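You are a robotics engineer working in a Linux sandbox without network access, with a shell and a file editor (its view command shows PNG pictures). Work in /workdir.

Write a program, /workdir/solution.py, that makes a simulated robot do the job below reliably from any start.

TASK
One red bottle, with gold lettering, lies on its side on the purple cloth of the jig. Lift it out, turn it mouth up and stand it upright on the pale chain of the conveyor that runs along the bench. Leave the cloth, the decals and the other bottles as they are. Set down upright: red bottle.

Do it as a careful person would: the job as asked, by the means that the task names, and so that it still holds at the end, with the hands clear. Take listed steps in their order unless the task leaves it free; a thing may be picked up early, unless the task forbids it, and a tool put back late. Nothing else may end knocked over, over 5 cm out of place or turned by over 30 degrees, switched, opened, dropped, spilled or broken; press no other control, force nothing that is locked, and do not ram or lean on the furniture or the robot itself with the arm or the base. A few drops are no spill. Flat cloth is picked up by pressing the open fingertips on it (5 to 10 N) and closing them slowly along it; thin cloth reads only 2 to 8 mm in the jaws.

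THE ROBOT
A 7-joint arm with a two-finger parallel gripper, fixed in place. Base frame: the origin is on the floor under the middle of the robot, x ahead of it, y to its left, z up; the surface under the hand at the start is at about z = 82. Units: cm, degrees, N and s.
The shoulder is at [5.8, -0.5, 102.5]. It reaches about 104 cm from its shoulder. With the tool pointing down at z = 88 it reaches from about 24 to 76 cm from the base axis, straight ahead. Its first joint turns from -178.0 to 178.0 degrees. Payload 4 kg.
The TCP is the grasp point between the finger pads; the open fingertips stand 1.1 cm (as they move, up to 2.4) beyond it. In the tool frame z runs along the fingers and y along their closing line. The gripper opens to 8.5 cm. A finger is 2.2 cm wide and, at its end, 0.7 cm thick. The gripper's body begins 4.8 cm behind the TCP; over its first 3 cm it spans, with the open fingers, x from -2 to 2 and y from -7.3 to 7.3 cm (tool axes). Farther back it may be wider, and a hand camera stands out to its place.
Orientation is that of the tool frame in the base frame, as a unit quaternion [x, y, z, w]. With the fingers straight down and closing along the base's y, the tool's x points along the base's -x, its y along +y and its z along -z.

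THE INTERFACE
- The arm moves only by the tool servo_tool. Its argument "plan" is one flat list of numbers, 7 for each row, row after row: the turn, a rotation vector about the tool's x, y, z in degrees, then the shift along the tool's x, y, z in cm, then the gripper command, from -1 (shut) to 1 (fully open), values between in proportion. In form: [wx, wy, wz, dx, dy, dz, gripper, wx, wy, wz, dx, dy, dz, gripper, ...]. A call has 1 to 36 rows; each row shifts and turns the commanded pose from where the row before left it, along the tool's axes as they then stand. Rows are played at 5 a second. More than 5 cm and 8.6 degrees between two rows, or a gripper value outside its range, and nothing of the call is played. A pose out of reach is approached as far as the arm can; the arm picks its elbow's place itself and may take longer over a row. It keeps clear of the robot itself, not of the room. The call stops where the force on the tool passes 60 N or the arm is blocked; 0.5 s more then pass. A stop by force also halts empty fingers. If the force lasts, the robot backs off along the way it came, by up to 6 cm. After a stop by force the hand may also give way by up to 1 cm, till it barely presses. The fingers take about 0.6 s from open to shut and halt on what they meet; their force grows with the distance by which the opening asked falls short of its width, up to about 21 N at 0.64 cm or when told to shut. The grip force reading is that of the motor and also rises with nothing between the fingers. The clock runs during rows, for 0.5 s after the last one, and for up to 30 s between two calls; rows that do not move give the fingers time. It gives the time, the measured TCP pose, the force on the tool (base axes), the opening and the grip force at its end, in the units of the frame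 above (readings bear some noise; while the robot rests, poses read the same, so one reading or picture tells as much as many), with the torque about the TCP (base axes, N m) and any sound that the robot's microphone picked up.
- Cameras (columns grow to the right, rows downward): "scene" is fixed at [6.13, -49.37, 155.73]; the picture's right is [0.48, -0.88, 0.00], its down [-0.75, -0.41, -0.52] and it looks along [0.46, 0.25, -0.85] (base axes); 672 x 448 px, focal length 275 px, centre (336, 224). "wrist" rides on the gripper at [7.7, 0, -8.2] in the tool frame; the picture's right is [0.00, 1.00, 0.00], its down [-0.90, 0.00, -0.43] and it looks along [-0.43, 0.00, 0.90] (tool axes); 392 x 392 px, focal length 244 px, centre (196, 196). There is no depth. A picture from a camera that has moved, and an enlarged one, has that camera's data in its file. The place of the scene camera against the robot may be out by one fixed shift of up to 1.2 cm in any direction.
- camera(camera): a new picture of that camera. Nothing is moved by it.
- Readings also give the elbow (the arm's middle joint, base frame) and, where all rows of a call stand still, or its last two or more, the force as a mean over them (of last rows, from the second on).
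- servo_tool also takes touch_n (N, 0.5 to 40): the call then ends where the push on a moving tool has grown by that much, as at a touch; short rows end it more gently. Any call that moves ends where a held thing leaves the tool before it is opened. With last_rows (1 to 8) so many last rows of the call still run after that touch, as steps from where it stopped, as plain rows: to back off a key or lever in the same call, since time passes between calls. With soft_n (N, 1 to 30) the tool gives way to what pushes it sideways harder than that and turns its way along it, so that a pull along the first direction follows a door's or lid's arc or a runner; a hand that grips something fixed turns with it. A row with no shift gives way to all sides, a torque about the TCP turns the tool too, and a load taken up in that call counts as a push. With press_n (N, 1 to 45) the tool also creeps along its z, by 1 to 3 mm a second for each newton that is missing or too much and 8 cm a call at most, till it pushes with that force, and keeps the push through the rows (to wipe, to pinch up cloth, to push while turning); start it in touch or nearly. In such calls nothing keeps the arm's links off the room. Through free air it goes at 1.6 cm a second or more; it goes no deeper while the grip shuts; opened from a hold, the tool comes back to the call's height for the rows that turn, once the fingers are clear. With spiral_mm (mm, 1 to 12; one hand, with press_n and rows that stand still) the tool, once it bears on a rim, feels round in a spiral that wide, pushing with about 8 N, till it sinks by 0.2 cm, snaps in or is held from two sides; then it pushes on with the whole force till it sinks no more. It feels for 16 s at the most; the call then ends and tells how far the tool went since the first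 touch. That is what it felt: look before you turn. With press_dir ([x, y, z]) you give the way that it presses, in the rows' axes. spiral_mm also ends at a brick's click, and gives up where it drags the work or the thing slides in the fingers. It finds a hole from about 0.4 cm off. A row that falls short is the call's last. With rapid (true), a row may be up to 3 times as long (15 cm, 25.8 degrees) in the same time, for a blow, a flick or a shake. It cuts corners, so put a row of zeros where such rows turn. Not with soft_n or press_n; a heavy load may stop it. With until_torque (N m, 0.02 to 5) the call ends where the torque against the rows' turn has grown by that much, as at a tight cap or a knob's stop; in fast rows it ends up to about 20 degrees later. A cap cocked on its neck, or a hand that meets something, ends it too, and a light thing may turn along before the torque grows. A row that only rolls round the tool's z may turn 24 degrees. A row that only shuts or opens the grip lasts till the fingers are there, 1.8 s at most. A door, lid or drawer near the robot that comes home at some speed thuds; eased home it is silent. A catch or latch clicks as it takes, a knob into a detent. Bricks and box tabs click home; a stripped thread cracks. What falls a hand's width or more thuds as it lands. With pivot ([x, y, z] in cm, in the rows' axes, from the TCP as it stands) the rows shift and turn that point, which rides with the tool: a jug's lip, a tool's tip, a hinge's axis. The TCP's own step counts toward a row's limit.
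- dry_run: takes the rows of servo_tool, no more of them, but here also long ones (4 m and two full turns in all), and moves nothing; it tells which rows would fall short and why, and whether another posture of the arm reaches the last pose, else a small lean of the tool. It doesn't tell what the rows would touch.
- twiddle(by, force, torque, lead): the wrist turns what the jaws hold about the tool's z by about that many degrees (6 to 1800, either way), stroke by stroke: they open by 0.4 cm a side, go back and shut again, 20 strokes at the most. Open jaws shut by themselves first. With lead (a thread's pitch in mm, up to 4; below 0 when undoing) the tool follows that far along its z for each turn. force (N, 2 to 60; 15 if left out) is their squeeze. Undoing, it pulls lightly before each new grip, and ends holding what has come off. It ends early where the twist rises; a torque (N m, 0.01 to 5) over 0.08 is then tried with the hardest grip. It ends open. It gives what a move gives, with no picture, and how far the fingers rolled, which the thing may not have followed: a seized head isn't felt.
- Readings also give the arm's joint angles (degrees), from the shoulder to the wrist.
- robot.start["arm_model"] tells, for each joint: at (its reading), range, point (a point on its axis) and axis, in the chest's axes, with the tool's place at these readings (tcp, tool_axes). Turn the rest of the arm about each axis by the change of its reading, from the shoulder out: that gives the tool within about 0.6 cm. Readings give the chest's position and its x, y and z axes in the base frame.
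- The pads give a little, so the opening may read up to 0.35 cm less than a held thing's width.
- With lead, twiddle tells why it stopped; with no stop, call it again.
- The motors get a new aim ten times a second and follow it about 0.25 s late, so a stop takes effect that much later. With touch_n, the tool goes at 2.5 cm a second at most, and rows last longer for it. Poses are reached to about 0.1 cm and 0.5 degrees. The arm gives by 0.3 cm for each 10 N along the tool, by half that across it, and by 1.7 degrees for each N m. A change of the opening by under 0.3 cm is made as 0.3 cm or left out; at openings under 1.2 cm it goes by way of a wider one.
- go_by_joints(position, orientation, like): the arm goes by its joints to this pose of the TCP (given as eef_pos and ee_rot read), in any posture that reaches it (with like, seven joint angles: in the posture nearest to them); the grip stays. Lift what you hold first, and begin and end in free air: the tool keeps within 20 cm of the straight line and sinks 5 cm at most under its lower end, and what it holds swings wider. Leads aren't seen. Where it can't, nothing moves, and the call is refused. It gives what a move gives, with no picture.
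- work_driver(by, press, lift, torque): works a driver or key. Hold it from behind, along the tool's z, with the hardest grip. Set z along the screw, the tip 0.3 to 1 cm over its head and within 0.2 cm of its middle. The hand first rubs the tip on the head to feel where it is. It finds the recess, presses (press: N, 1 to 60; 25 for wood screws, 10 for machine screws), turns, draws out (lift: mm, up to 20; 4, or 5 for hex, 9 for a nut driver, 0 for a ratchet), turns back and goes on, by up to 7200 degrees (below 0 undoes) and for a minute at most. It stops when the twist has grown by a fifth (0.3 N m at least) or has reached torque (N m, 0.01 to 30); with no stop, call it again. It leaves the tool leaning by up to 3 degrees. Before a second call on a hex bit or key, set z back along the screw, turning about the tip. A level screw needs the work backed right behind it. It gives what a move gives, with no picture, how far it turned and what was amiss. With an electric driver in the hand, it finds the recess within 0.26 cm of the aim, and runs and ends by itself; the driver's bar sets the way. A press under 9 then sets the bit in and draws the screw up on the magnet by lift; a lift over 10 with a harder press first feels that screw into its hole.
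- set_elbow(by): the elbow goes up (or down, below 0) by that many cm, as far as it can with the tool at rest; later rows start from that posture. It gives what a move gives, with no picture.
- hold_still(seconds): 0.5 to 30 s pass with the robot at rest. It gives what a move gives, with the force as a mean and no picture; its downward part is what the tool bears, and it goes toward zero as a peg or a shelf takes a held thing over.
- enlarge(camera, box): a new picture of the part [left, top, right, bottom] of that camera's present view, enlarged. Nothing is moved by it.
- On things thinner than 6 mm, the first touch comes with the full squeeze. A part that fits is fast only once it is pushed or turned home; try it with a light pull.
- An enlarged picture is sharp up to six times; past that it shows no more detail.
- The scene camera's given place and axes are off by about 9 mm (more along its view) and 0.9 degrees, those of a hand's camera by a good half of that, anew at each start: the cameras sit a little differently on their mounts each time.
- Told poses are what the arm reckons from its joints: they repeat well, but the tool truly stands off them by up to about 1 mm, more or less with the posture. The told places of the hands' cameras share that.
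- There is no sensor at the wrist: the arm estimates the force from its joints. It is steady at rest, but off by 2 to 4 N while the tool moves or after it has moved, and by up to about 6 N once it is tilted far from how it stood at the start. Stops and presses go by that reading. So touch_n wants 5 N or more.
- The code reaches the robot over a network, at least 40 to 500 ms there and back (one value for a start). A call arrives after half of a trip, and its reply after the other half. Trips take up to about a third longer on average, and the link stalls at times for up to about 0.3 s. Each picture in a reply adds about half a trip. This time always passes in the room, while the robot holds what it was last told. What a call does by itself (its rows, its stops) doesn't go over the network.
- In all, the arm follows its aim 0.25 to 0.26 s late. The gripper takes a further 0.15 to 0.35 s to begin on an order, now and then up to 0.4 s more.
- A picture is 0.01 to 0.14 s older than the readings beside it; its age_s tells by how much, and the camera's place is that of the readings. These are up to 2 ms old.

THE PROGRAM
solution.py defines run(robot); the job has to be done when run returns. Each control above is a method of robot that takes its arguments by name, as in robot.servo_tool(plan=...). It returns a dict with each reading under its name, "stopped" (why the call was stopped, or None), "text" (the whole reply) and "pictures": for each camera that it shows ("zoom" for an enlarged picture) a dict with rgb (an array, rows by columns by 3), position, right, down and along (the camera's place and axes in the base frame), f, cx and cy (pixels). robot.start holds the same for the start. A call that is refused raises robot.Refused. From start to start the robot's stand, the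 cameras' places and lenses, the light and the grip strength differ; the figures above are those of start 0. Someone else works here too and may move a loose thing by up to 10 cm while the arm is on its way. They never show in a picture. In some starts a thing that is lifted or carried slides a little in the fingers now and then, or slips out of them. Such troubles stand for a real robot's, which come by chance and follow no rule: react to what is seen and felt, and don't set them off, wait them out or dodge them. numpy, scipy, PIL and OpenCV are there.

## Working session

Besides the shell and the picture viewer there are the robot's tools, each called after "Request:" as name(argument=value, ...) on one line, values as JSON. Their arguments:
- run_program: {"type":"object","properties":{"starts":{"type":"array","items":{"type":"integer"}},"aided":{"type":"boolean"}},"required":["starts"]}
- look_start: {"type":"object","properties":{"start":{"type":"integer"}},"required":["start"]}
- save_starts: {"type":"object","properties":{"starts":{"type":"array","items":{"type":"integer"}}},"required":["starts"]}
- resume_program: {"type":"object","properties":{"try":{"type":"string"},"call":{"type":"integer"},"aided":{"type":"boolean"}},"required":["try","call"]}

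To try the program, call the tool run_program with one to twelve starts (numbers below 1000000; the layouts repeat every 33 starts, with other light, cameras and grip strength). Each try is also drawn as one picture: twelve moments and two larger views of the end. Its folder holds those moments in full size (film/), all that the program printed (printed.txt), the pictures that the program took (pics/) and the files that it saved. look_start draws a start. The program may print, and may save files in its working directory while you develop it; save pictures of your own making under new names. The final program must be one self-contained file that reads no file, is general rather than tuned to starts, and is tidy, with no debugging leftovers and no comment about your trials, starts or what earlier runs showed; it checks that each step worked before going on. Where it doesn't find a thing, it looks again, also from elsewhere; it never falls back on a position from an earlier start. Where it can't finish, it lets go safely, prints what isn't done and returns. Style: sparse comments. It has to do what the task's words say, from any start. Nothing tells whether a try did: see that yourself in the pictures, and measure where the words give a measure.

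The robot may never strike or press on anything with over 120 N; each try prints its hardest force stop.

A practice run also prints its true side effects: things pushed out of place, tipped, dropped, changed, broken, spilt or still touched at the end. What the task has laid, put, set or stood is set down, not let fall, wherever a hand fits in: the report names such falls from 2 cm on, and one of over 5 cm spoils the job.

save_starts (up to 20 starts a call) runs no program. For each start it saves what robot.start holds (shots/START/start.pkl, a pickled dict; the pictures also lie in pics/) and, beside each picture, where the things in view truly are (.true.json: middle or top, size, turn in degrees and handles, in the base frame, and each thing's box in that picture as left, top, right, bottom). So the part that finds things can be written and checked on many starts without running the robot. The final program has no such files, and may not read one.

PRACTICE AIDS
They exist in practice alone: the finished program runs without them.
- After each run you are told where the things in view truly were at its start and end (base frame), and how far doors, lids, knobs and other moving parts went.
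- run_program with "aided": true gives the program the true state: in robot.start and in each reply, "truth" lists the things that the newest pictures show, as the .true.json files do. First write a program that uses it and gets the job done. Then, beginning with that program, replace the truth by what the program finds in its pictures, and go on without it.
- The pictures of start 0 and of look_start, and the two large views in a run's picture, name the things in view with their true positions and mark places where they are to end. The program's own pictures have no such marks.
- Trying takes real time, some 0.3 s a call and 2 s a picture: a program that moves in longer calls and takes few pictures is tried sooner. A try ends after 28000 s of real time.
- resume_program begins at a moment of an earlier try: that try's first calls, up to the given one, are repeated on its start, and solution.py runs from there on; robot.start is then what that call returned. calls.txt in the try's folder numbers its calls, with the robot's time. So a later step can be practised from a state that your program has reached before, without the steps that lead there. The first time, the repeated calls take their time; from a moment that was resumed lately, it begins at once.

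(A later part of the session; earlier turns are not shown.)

View /workdir/tmp/s0.png

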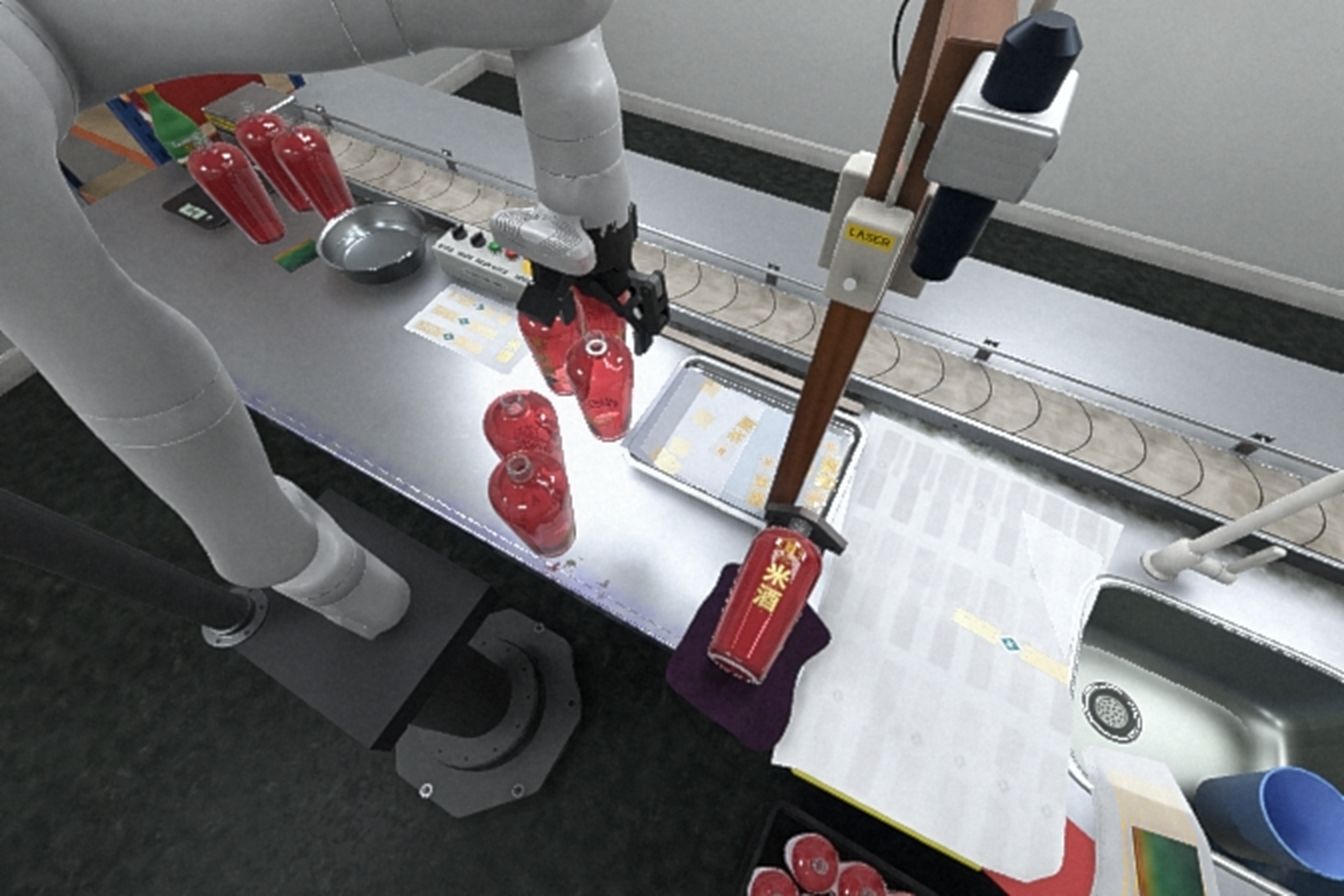

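View /workdir/tmp/m0.png

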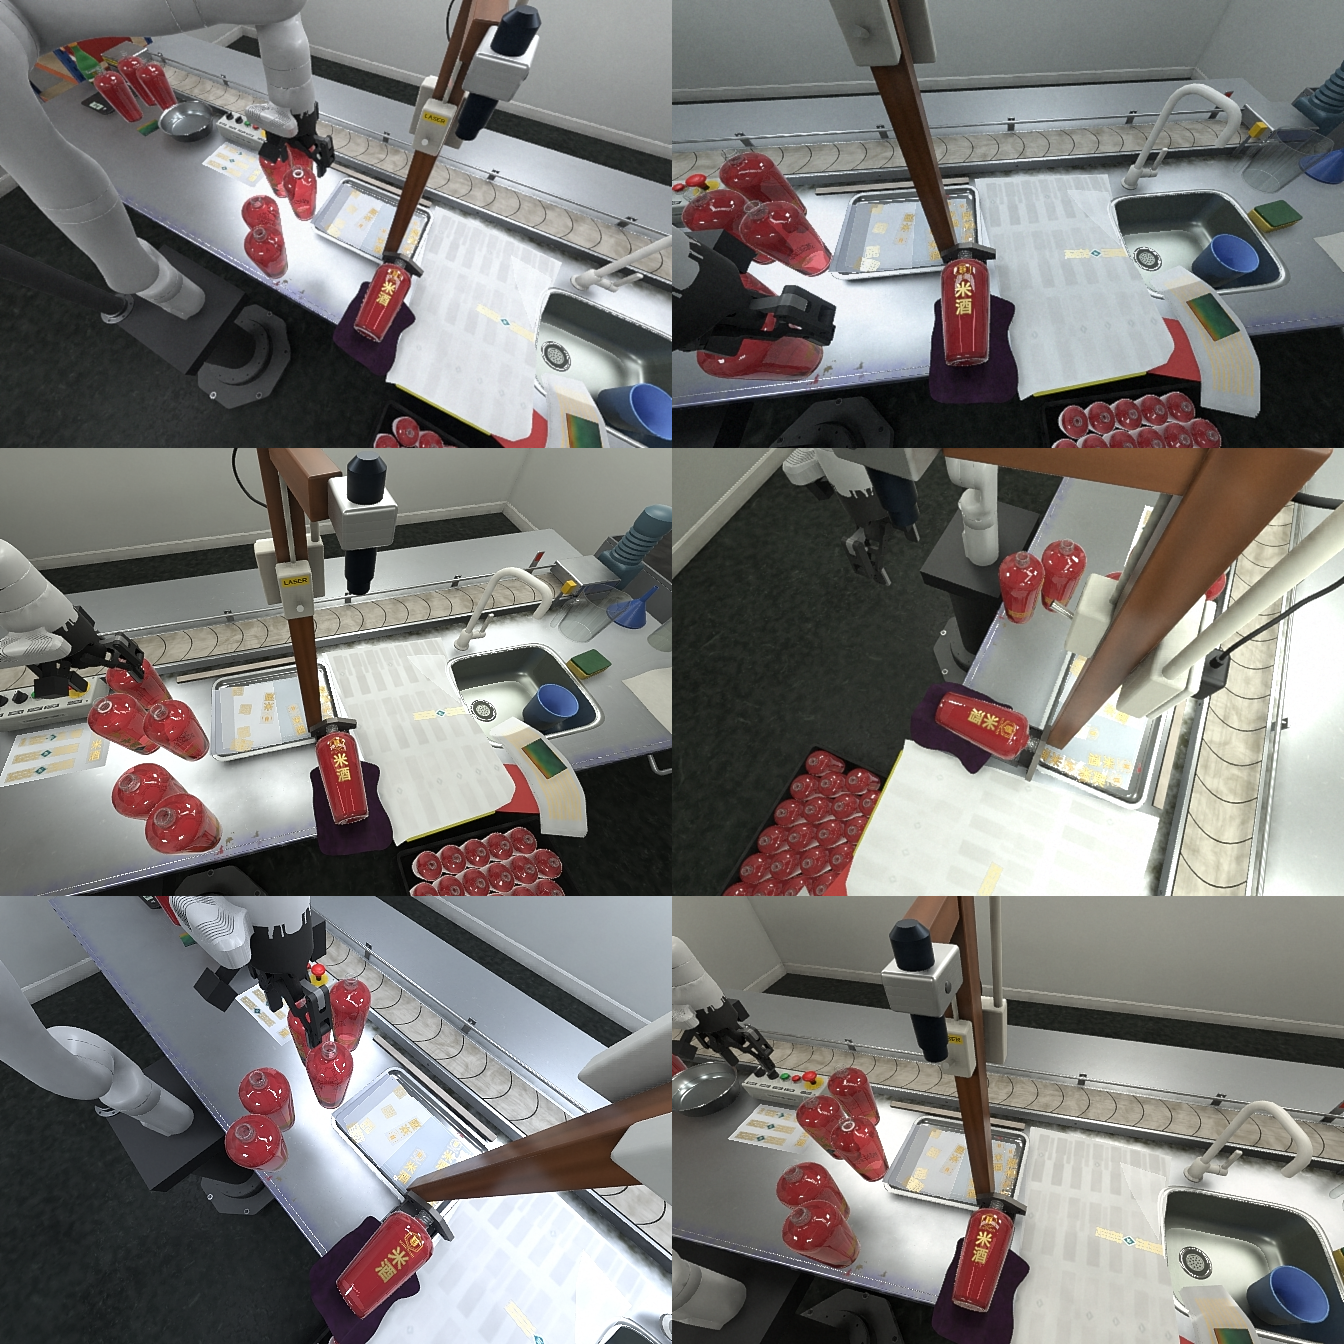

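View /workdir/tmp/m1.png

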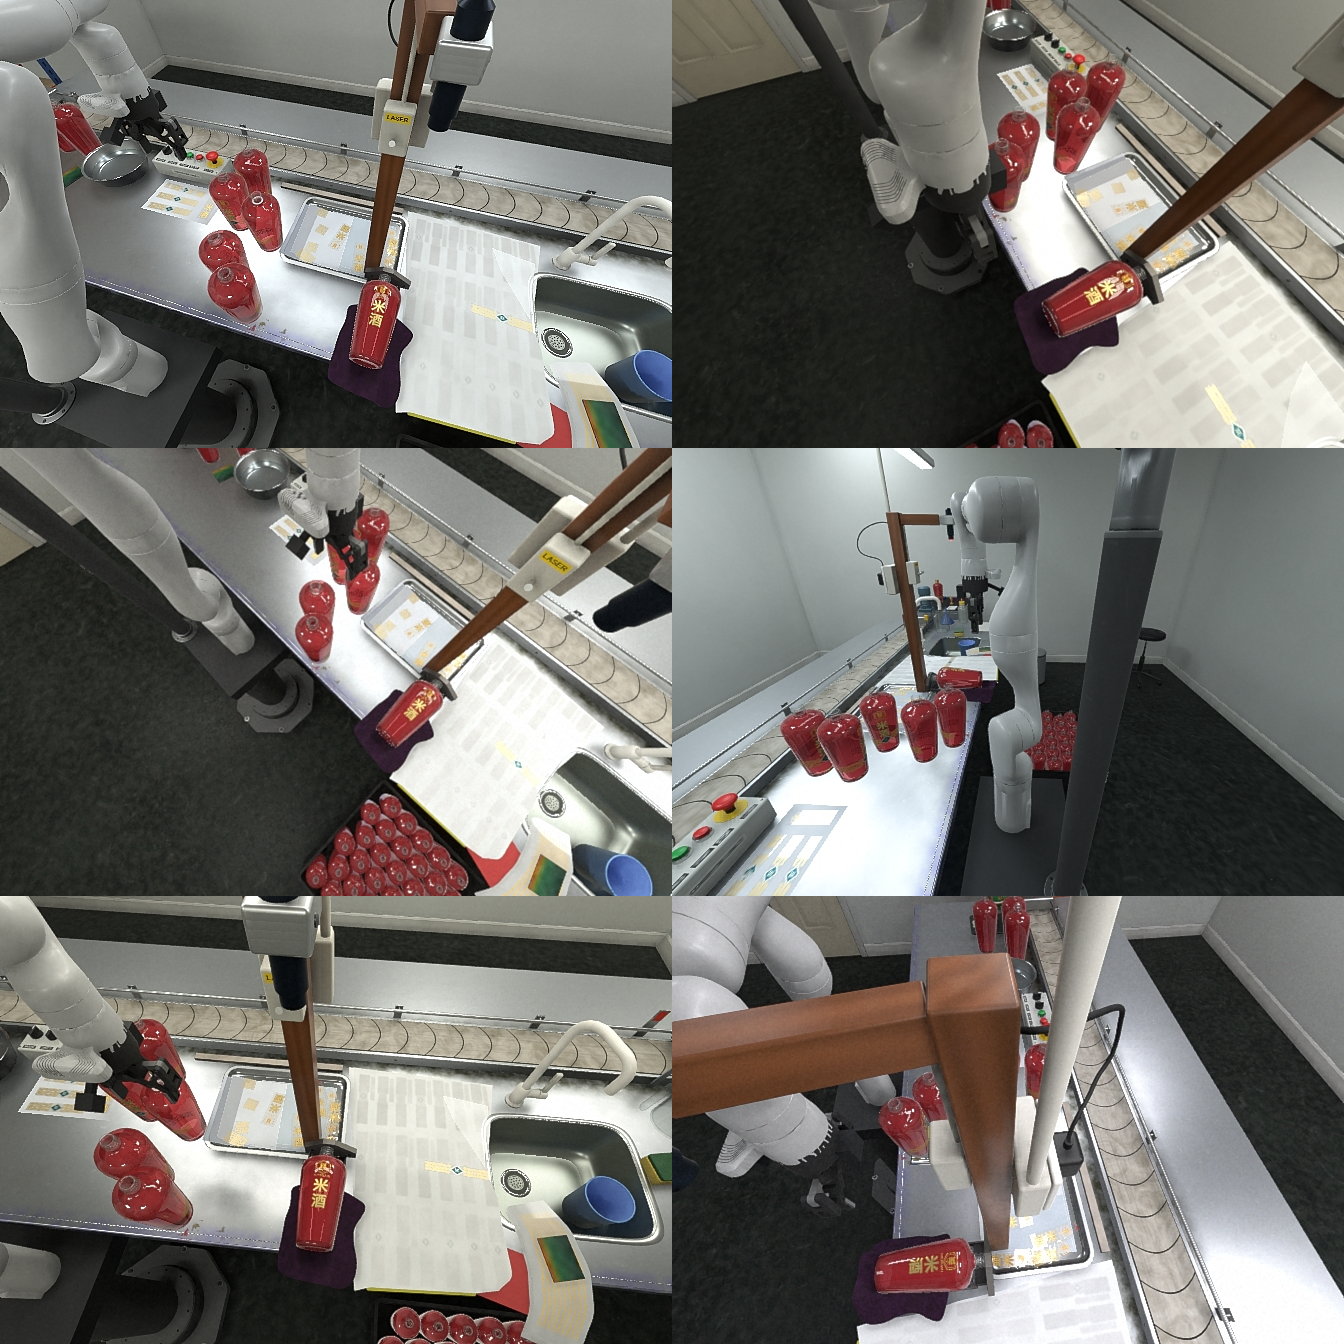

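View /workdir/tmp/m2.png

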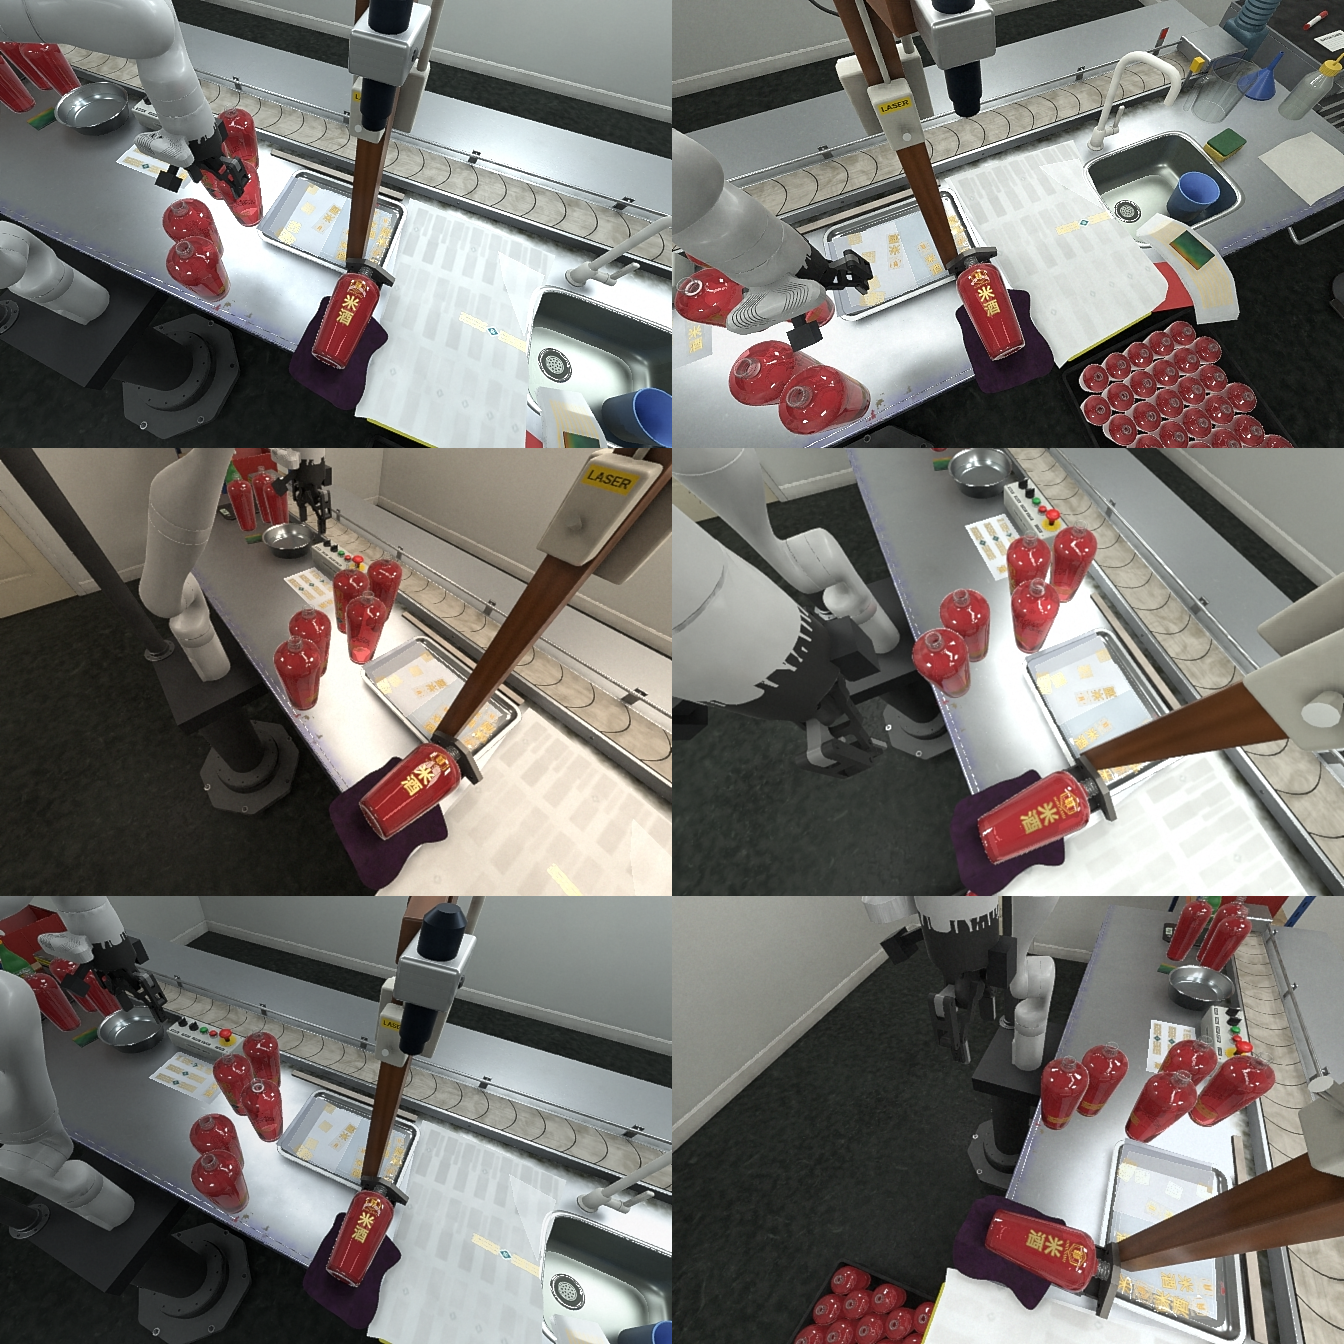

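```bash
cd /workdir; python3 -c "
import pickle,json,numpy as np
np.set_printoptions(precision=2,suppress=True)
for i in range(20):
    s=pickle.load(open(f'shots/{i}/start.pkl','rb'))
    T={}
    L=json.load(open(f'shots/{i}/pics/000_scene.true.json'))['things']+json.load(open(f'shots/{i}/pics/000_wrist.true.json'))['things']
    print(i,'eef',s['eef_pos'],s['ee_rot'],'chest',s['chest position'],'cam',s['pictures']['scene']['position'],s['pictures']['scene']['f'],s['pictures']['wrist']['f'])
    seen=set()
    for t in L:
        if any(k in t['name'] for k in ['bottle','chain','switch']):
            key=(t['name'],tuple(t['centre']))
            if key in seen: continue
            seen.add(key)
            print('    ',t['name'],t['centre'],t.get('size'),t.get('yaw'),t.get('tilt'),t.get('foot_top_z'))
"
```

```text
0 eef [39.24, -24.0, 113.81] [0.0, 1.0, 0.0, 0.001] chest [-0.01, -0.01, 102.48] cam [  6.13 -49.37 155.73] 275.2 244.3
     red bottle with a gold name [30.7, -50.7, 88.5] [9.7, 9.7, 20.8] -91.0 90 [83.6, 93.4]
     conveyor chain [78.5, -16.5, 84.4] [251.5, 11.8, 2.0] -90.0 0 [83.4, 85.4]
     red bottle with a crooked band [45.8, -16.9, 92.4] [9.7, 9.7, 20.8] -150.0 0 [82.0, 102.8]
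     banded red bottle [32.5, -13.3, 92.4] [9.7, 9.7, 20.8] 82.0 0 [82.0, 102.8]
     banded red bottle [25.3, -19.9, 92.4] [9.7, 9.7, 20.8] 88.0 0 [82.0, 102.8]
     laser switch [38.5, -46.9, 130.3] None None None None
     banded red bottle [50.0, -5.5, 92.4] [9.7, 9.7, 20.8] -80.0 0 [82.0, 102.8]
     banded red bottle [60.5, -7.0, 92.4] [9.7, 9.7, 20.8] -110.0 0 [82.0, 102.8]
1 eef [15.97, -43.46, 109.47] [0.0, 1.0, 0.0, 0.0] chest [-0.0, -0.0, 102.49] cam [  6.41 -65.16 139.81] 281.9 244.3
     red bottle with a gold name [25.7, -60.7, 88.5] [9.7, 9.7, 20.8] -91.0 90 [83.6, 93.4]
     conveyor chain [73.5, -26.5, 84.4] [251.5, 11.8, 2.0] -90.0 0 [83.4, 85.4]
     banded red bottle [20.3, -29.9, 92.4] [9.7, 9.7, 20.8] 88.0 0 [82.0, 102.8]
     banded red bottle [27.5, -23.3, 92.4] [9.7, 9.7, 20.8] 82.0 0 [82.0, 102.8]
     laser switch [33.5, -56.9, 130.3] None None None None
     red bottle with a crooked band [40.8, -26.9, 92.4] [9.7, 9.7, 20.8] -150.0 0 [82.0, 102.8]
2 eef [42.11, -18.47, 112.37] [0.0, 1.0, 0.0, 0.0] chest [0.0, -0.01, 102.49] cam [  6.39 -50.32 155.81] 307.7 244.3
     red bottle with a gold name [25.7, -55.7, 88.5] [9.7, 9.7, 20.8] -91.0 90 [83.6, 93.4]
     conveyor chain [73.5, -21.5, 84.4] [251.5, 11.8, 2.0] -90.0 0 [83.4, 85.4]
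     red bottle with a crooked band [40.8, -21.9, 92.4] [9.7, 9.7, 20.8] -150.0 0 [82.0, 102.8]
     banded red bottle [45.0, -10.5, 92.4] [9.7, 9.7, 20.8] -80.0 0 [82.0, 102.8]
     banded red bottle [27.5, -18.3, 92.4] [9.7, 9.7, 20.8] 82.0 0 [82.0, 102.8]
     banded red bottle [55.5, -12.0, 92.4] [9.7, 9.7, 20.8] -110.0 0 [82.0, 102.8]
     banded red bottle [20.3, -24.9, 92.4] [9.7, 9.7, 20.8] 88.0 0 [82.0, 102.8]
3 eef [10.18, -36.23, 113.55] [0.0, 1.0, 0.0, 0.0] chest [-0.02, 0.0, 102.47] cam [ 39.64 -64.13 155.54] 338.6 244.3
     red bottle with a gold name [30.7, -50.7, 88.5] [9.7, 9.7, 20.8] -91.0 90 [83.6, 93.4]
     conveyor chain [78.5, -16.5, 84.4] [251.5, 11.8, 2.0] -90.0 0 [83.4, 85.4]
     banded red bottle [25.3, -19.9, 92.4] [9.7, 9.7, 20.8] 88.0 0 [82.0, 102.8]
     laser switch [38.5, -46.8, 130.3] None None None None
     banded red bottle [32.5, -13.3, 92.4] [9.7, 9.7, 20.8] 82.0 0 [82.0, 102.8]
4 eef [36.25, -24.41, 110.32] [0.001, 1.0, 0.0, 0.0] chest [0.01, -0.01, 102.47] cam [ 22.6  -49.33 139.53] 239.7 244.3
     red bottle with a gold name [25.7, -60.7, 88.5] [9.7, 9.7, 20.8] -91.0 90 [83.6, 93.4]
     conveyor chain [73.5, -26.5, 84.4] [251.5, 11.8, 2.0] -90.0 0 [83.4, 85.4]
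     red bottle with a crooked band [40.8, -26.9, 92.4] [9.7, 9.7, 20.8] -150.0 0 [82.0, 102.8]
     banded red bottle [27.5, -23.3, 92.4] [9.7, 9.7, 20.8] 82.0 0 [82.0, 102.8]
     banded red bottle [45.0, -15.5, 92.4] [9.7, 9.7, 20.8] -80.0 0 [82.0, 102.8]
     banded red bottle [20.3, -29.9, 92.4] [9.7, 9.7, 20.8] 88.0 0 [82.0, 102.8]
     banded red bottle [55.5, -17.0, 92.4] [9.7, 9.7, 20.8] -110.0 0 [82.0, 102.8]
5 eef [45.99, 0.35, 109.89] [0.001, 1.0, 0.0, 0.001] chest [-0.01, -0.01, 102.48] cam [  6.53 -64.64 155.92] 328.6 244.3
     red bottle with a gold name [25.7, -55.7, 88.5] [9.7, 9.7, 20.8] -91.0 90 [83.6, 93.4]
     conveyor chain [73.5, -21.5, 84.4] [251.5, 11.8, 2.0] -90.0 0 [83.4, 85.4]
     banded red bottle [45.0, -10.5, 92.4] [9.7, 9.7, 20.8] -80.0 0 [82.0, 102.8]
     banded red bottle [55.5, -12.0, 92.4] [9.7, 9.7, 20.8] -110.0 0 [82.0, 102.8]
     red bottle with a crooked band [40.8, -21.9, 92.4] [9.7, 9.7, 20.8] -150.0 0 [82.0, 102.8]
     banded red bottle [27.5, -18.3, 92.4] [9.7, 9.7, 20.8] 82.0 0 [82.0, 102.8]
     conveyor main switch [61.1, 24.3, 89.0] None None None None
6 eef [45.81, 4.06, 110.86] [0.001, 1.0, 0.0, 0.001] chest [-0.01, -0.01, 102.48] cam [  6.42 -49.59 155.84] 298.9 244.3
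     red bottle with a gold name [30.7, -50.7, 88.5] [9.7, 9.7, 20.8] -91.0 90 [83.6, 93.4]
     conveyor chain [78.5, -16.5, 84.4] [251.5, 11.8, 2.0] -90.0 0 [83.4, 85.4]
     banded red bottle [50.0, -5.5, 92.4] [9.7, 9.7, 20.8] -80.0 0 [82.0, 102.8]
     banded red bottle [60.5, -7.0, 92.4] [9.7, 9.7, 20.8] -110.0 0 [82.0, 102.8]
     red bottle with a crooked band [45.8, -16.9, 92.4] [9.7, 9.7, 20.8] -150.0 0 [82.0, 102.8]
     banded red bottle [32.5, -13.3, 92.4] [9.7, 9.7, 20.8] 82.0 0 [82.0, 102.8]
     banded red bottle [25.3, -19.9, 92.4] [9.7, 9.7, 20.8] 88.0 0 [82.0, 102.8]
     conveyor main switch [66.1, 29.3, 89.0] None None None None
7 eef [7.88, -45.28, 105.87] [0.0, 1.0, 0.0, 0.0] chest [-0.01, -0.0, 102.48] cam [  5.51 -63.97 139.64] 265.6 244.3
     red bottle with a gold name [25.7, -60.7, 88.5] [9.7, 9.7, 20.8] -91.0 90 [83.6, 93.4]
     conveyor chain [73.5, -26.5, 84.4] [251.5, 11.8, 2.0] -90.0 0 [83.4, 85.4]
     banded red bottle [20.3, -29.9, 92.4] [9.7, 9.7, 20.8] 88.0 0 [82.0, 102.8]
     banded red bottle [27.5, -23.3, 92.4] [9.7, 9.7, 20.8] 82.0 0 [82.0, 102.8]
     red bottle with a crooked band [40.8, -26.9, 92.4] [9.7, 9.7, 20.8] -150.0 0 [82.0, 102.8]
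8 eef [29.83, -22.83, 112.7] [0.001, 1.0, 0.001, 0.0] chest [-0.0, 0.01, 102.47] cam [  5.51 -49.47 155.47] 257.1 244.3
     red bottle with a gold name [25.7, -55.7, 88.5] [9.7, 9.7, 20.8] -91.0 90 [83.6, 93.4]
     conveyor chain [73.5, -21.5, 84.4] [251.5, 11.8, 2.0] -90.0 0 [83.4, 85.4]
     banded red bottle [27.5, -18.3, 92.4] [9.7, 9.7, 20.8] 82.0 0 [82.0, 102.8]
     banded red bottle [20.3, -24.9, 92.4] [9.7, 9.7, 20.8] 88.0 0 [82.0, 102.8]
     red bottle with a crooked band [40.8, -21.9, 92.4] [9.7, 9.7, 20.8] -150.0 0 [82.0, 102.8]
     banded red bottle [45.0, -10.5, 92.4] [9.7, 9.7, 20.8] -80.0 0 [82.0, 102.8]
     laser switch [33.5, -51.8, 130.3] None None None None
     banded red bottle [55.5, -12.0, 92.4] [9.7, 9.7, 20.8] -110.0 0 [82.0, 102.8]
9 eef [18.04, -32.99, 116.74] [0.0, 1.0, 0.0, 0.0] chest [-0.0, 0.02, 102.48] cam [  5.09  47.77 140.76] 264.9 244.3
     red bottle with a gold name [30.7, -50.7, 88.5] [9.7, 9.7, 20.8] -91.0 90 [83.6, 93.4]
     conveyor chain [78.5, -16.5, 84.4] [251.5, 11.8, 2.0] -90.0 0 [83.4, 85.4]
     banded red bottle [25.3, -19.9, 92.4] [9.7, 9.7, 20.8] 88.0 0 [82.0, 102.8]
     banded red bottle [32.5, -13.3, 92.4] [9.7, 9.7, 20.8] 82.0 0 [82.0, 102.8]
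     red bottle with a crooked band [45.8, -16.9, 92.4] [9.7, 9.7, 20.8] -150.0 0 [82.0, 102.8]
10 eef [34.8, -30.12, 107.2] [0.001, 1.0, 0.0, 0.0] chest [-0.01, -0.0, 102.48] cam [  6.2  -64.88 155.67] 340.2 244.3
     red bottle with a gold name [25.7, -60.7, 88.5] [9.7, 9.7, 20.8] -91.0 90 [83.6, 93.4]
     conveyor chain [73.5, -26.5, 84.4] [251.5, 11.8, 2.0] -90.0 0 [83.4, 85.4]
     red bottle with a crooked band [40.8, -26.9, 92.4] [9.7, 9.7, 20.8] -150.0 0 [82.0, 102.8]
     banded red bottle [27.5, -23.3, 92.4] [9.7, 9.7, 20.8] 82.0 0 [82.0, 102.8]
     banded red bottle [20.3, -29.9, 92.4] [9.7, 9.7, 20.8] 88.0 0 [82.0, 102.8]
     banded red bottle [45.0, -15.5, 92.4] [9.7, 9.7, 20.8] -80.0 0 [82.0, 102.8]
     banded red bottle [55.5, -17.0, 92.4] [9.7, 9.7, 20.8] -110.0 0 [82.0, 102.8]
11 eef [16.33, -43.04, 108.52] [0.0, 1.0, 0.0, 0.0] chest [-0.02, 0.0, 102.49] cam [ 40.15 -63.76 155.7 ] 301.8 244.3
     red bottle with a gold name [25.7, -55.7, 88.5] [9.7, 9.7, 20.8] -91.0 90 [83.6, 93.4]
     conveyor chain [73.5, -21.5, 84.4] [251.5, 11.8, 2.0] -90.0 0 [83.4, 85.4]
     banded red bottle [20.3, -24.9, 92.4] [9.7, 9.7, 20.8] 88.0 0 [82.0, 102.8]
     laser switch [33.5, -51.8, 130.3] None None None None
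     banded red bottle [27.5, -18.3, 92.4] [9.7, 9.7, 20.8] 82.0 0 [82.0, 102.8]
     red bottle with a crooked band [40.8, -21.9, 92.4] [9.7, 9.7, 20.8] -150.0 0 [82.0, 102.8]
12 eef [33.04, -29.7, 105.98] [-0.001, 1.0, -0.001, 0.0] chest [0.0, 0.01, 102.48] cam [  6.19 -64.45 155.74] 337.7 244.3
     red bottle with a gold name [25.7, -60.7, 88.5] [9.7, 9.7, 20.8] -91.0 90 [83.6, 93.4]
     conveyor chain [73.5, -26.5, 84.4] [251.5, 11.8, 2.0] -90.0 0 [83.4, 85.4]
     red bottle with a crooked band [40.8, -26.9, 92.4] [9.7, 9.7, 20.8] -150.0 0 [82.0, 102.8]
     banded red bottle [27.5, -23.3, 92.4] [9.7, 9.7, 20.8] 82.0 0 [82.0, 102.8]
     banded red bottle [20.3, -29.9, 92.4] [9.7, 9.7, 20.8] 88.0 0 [82.0, 102.8]
     banded red bottle [45.0, -15.5, 92.4] [9.7, 9.7, 20.8] -80.0 0 [82.0, 102.8]
     banded red bottle [55.5, -17.0, 92.4] [9.7, 9.7, 20.8] -110.0 0 [82.0, 102.8]
13 eef [30.51, -33.41, 106.77] [0.0, 1.0, -0.001, 0.0] chest [-0.0, 0.02, 102.49] cam [  6.13 -50.52 155.7 ] 345.4 244.3
     red bottle with a gold name [25.7, -55.7, 88.5] [9.7, 9.7, 20.8] -91.0 90 [83.6, 93.4]
     conveyor chain [73.5, -21.5, 84.4] [251.5, 11.8, 2.0] -90.0 0 [83.4, 85.4]
     banded red bottle [20.3, -24.9, 92.4] [9.7, 9.7, 20.8] 88.0 0 [82.0, 102.8]
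     banded red bottle [27.5, -18.3, 92.4] [9.7, 9.7, 20.8] 82.0 0 [82.0, 102.8]
     red bottle with a crooked band [40.8, -21.9, 92.4] [9.7, 9.7, 20.8] -150.0 0 [82.0, 102.8]
     laser switch [33.5, -51.9, 130.3] None None None None
     banded red bottle [45.0, -10.5, 92.4] [9.7, 9.7, 20.8] -80.0 0 [82.0, 102.8]
14 eef [44.48, 1.36, 106.66] [0.0, 1.0, 0.0, 0.0] chest [-0.01, -0.01, 102.49] cam [  5.9  -63.74 139.9 ] 276.1 244.3
     red bottle with a gold name [25.7, -60.7, 88.5] [9.7, 9.7, 20.8] -91.0 90 [83.6, 93.4]
     conveyor chain [73.5, -26.5, 84.4] [251.5, 11.8, 2.0] -90.0 0 [83.4, 85.4]
     banded red bottle [45.0, -15.5, 92.4] [9.7, 9.7, 20.8] -80.0 0 [82.0, 102.8]
     banded red bottle [55.5, -17.0, 92.4] [9.7, 9.7, 20.8] -110.0 0 [82.0, 102.8]
     conveyor main switch [61.1, 19.3, 89.0] None None None None
     red bottle with a crooked band [40.8, -26.9, 92.4] [9.7, 9.7, 20.8] -150.0 0 [82.0, 102.8]
     banded red bottle [27.5, -23.3, 92.4] [9.7, 9.7, 20.8] 82.0 0 [82.0, 102.8]
15 eef [11.12, -35.96, 111.43] [0.0, 1.0, 0.0, 0.0] chest [-0.01, 0.0, 102.49] cam [ 22.39 -49.14 139.55] 263.5 244.3
     red bottle with a gold name [25.7, -55.7, 88.5] [9.7, 9.7, 20.8] -91.0 90 [83.6, 93.4]
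     conveyor chain [73.5, -21.5, 84.4] [251.5, 11.8, 2.0] -90.0 0 [83.4, 85.4]
     banded red bottle [20.3, -24.9, 92.4] [9.7, 9.7, 20.8] 88.0 0 [82.0, 102.8]
     banded red bottle [27.5, -18.3, 92.4] [9.7, 9.7, 20.8] 82.0 0 [82.0, 102.8]
     laser switch [33.5, -51.9, 130.3] None None None None
     red bottle with a crooked band [40.8, -21.9, 92.4] [9.7, 9.7, 20.8] -150.0 0 [82.0, 102.8]
16 eef [37.25, -5.47, 116.6] [0.001, 1.0, 0.0, 0.0] chest [-0.01, -0.01, 102.49] cam [  6.31 -64.37 155.82] 316.7 244.3
     red bottle with a gold name [25.7, -60.7, 88.5] [9.7, 9.7, 20.8] -91.0 90 [83.6, 93.4]
     conveyor chain [73.5, -26.5, 84.4] [251.5, 11.8, 2.0] -90.0 0 [83.4, 85.4]
     banded red bottle [45.0, -15.5, 92.4] [9.7, 9.7, 20.8] -80.0 0 [82.0, 102.8]
     banded red bottle [27.5, -23.3, 92.4] [9.7, 9.7, 20.8] 82.0 0 [82.0, 102.8]
     banded red bottle [55.5, -17.0, 92.4] [9.7, 9.7, 20.8] -110.0 0 [82.0, 102.8]
     red bottle with a crooked band [40.8, -26.9, 92.4] [9.7, 9.7, 20.8] -150.0 0 [82.0, 102.8]
     banded red bottle [20.3, -29.9, 92.4] [9.7, 9.7, 20.8] 88.0 0 [82.0, 102.8]
17 eef [7.33, -36.87, 115.27] [0.0, 1.0, -0.001, 0.0] chest [0.01, 0.0, 102.48] cam [ 21.56 -63.74 139.75] 272.0 244.3
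     red bottle with a gold name [25.7, -55.7, 88.5] [9.7, 9.7, 20.8] -91.0 90 [83.6, 93.4]
     conveyor chain [73.5, -21.5, 84.4] [251.5, 11.8, 2.0] -90.0 0 [83.4, 85.4]
     banded red bottle [20.3, -24.9, 92.4] [9.7, 9.7, 20.8] 88.0 0 [82.0, 102.8]
     laser switch [33.5, -51.9, 130.3] None None None None
     banded red bottle [27.5, -18.3, 92.4] [9.7, 9.7, 20.8] 82.0 0 [82.0, 102.8]
     red bottle with a crooked band [40.8, -21.9, 92.4] [9.7, 9.7, 20.8] -150.0 0 [82.0, 102.8]
18 eef [19.99, -31.99, 111.23] [0.0, 1.0, -0.001, 0.0] chest [0.01, -0.0, 102.48] cam [  5.33 -63.82 139.69] 251.8 244.3
     red bottle with a gold name [25.7, -60.7, 88.5] [9.7, 9.7, 20.8] -91.0 90 [83.6, 93.4]
     conveyor chain [73.5, -26.5, 84.4] [251.5, 11.8, 2.0] -90.0 0 [83.4, 85.4]
     banded red bottle [20.3, -29.9, 92.4] [9.7, 9.7, 20.8] 88.0 0 [82.0, 102.8]
     banded red bottle [27.5, -23.3, 92.4] [9.7, 9.7, 20.8] 82.0 0 [82.0, 102.8]
     red bottle with a crooked band [40.8, -26.9, 92.4] [9.7, 9.7, 20.8] -150.0 0 [82.0, 102.8]
     banded red bottle [45.0, -15.5, 92.4] [9.7, 9.7, 20.8] -80.0 0 [82.0, 102.8]
19 eef [37.28, -26.98, 116.78] [-0.001, 1.0, -0.001, 0.0] chest [-0.01, -0.0, 102.47] cam [  6.06 -49.62 155.64] 251.0 244.3
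     red bottle with a gold name [25.7, -55.7, 88.5] [9.7, 9.7, 20.8] -91.0 90 [83.6, 93.4]
     conveyor chain [73.5, -21.5, 84.4] [251.5, 11.8, 2.0] -90.0 0 [83.4, 85.4]
     red bottle with a crooked band [40.8, -21.9, 92.4] [9.7, 9.7, 20.8] -150.0 0 [82.0, 102.8]
     laser switch [33.5, -51.9, 130.3] None None None None
     banded red bottle [27.5, -18.3, 92.4] [9.7, 9.7, 20.8] 82.0 0 [82.0, 102.8]
     banded red bottle [20.3, -24.9, 92.4] [9.7, 9.7, 20.8] 88.0 0 [82.0, 102.8]
     banded red bottle [45.0, -10.5, 92.4] [9.7, 9.7, 20.8] -80.0 0 [82.0, 102.8]
     banded red bottle [55.5, -12.0, 92.4] [9.7, 9.7, 20.8] -110.0 0 [82.0, 102.8]
```

```bash
cd /workdir; cat > solution.py <<'EOF'
import numpy as np
def proj(p, X):
    d = np.array(X, float) - p['position']
    return np.array([p['cx'] + p['f'] * d @ p['right'] / (d @ p['along']), p['cy'] + p['f'] * d @ p['down'] / (d @ p['along'])])
def run(robot):
    p = robot.start['pictures']['scene']
    tr = robot.start['truth']
    tr = tr['things'] if isinstance(tr, dict) else tr
    b = [t for t in tr if 'gold name' in t['name'] and 'bottle' in t['name']][0]
    c = np.array(b['centre'])
    for X, w in [(c, 75), (c + [9, 0, 0], 40), (c + [45, 30, 0], 90), (c + [45, 55, 0], 90)]:
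        u, v = proj(p, X)
        box = [max(0, u - w), max(0, v - w * .67), min(672, u + w), min(448, v + w * .67)]
        try:
            r = robot.enlarge(camera='scene', box=[int(x) for x in box])
            z = r['pictures']['zoom']
            print(box, {k: (v if k != 'rgb' else v.shape) for k, v in z.items()}, r.get('t'))
        except robot.Refused as e:
            print('refused', e)
EOF
```

```text
(no output)
```

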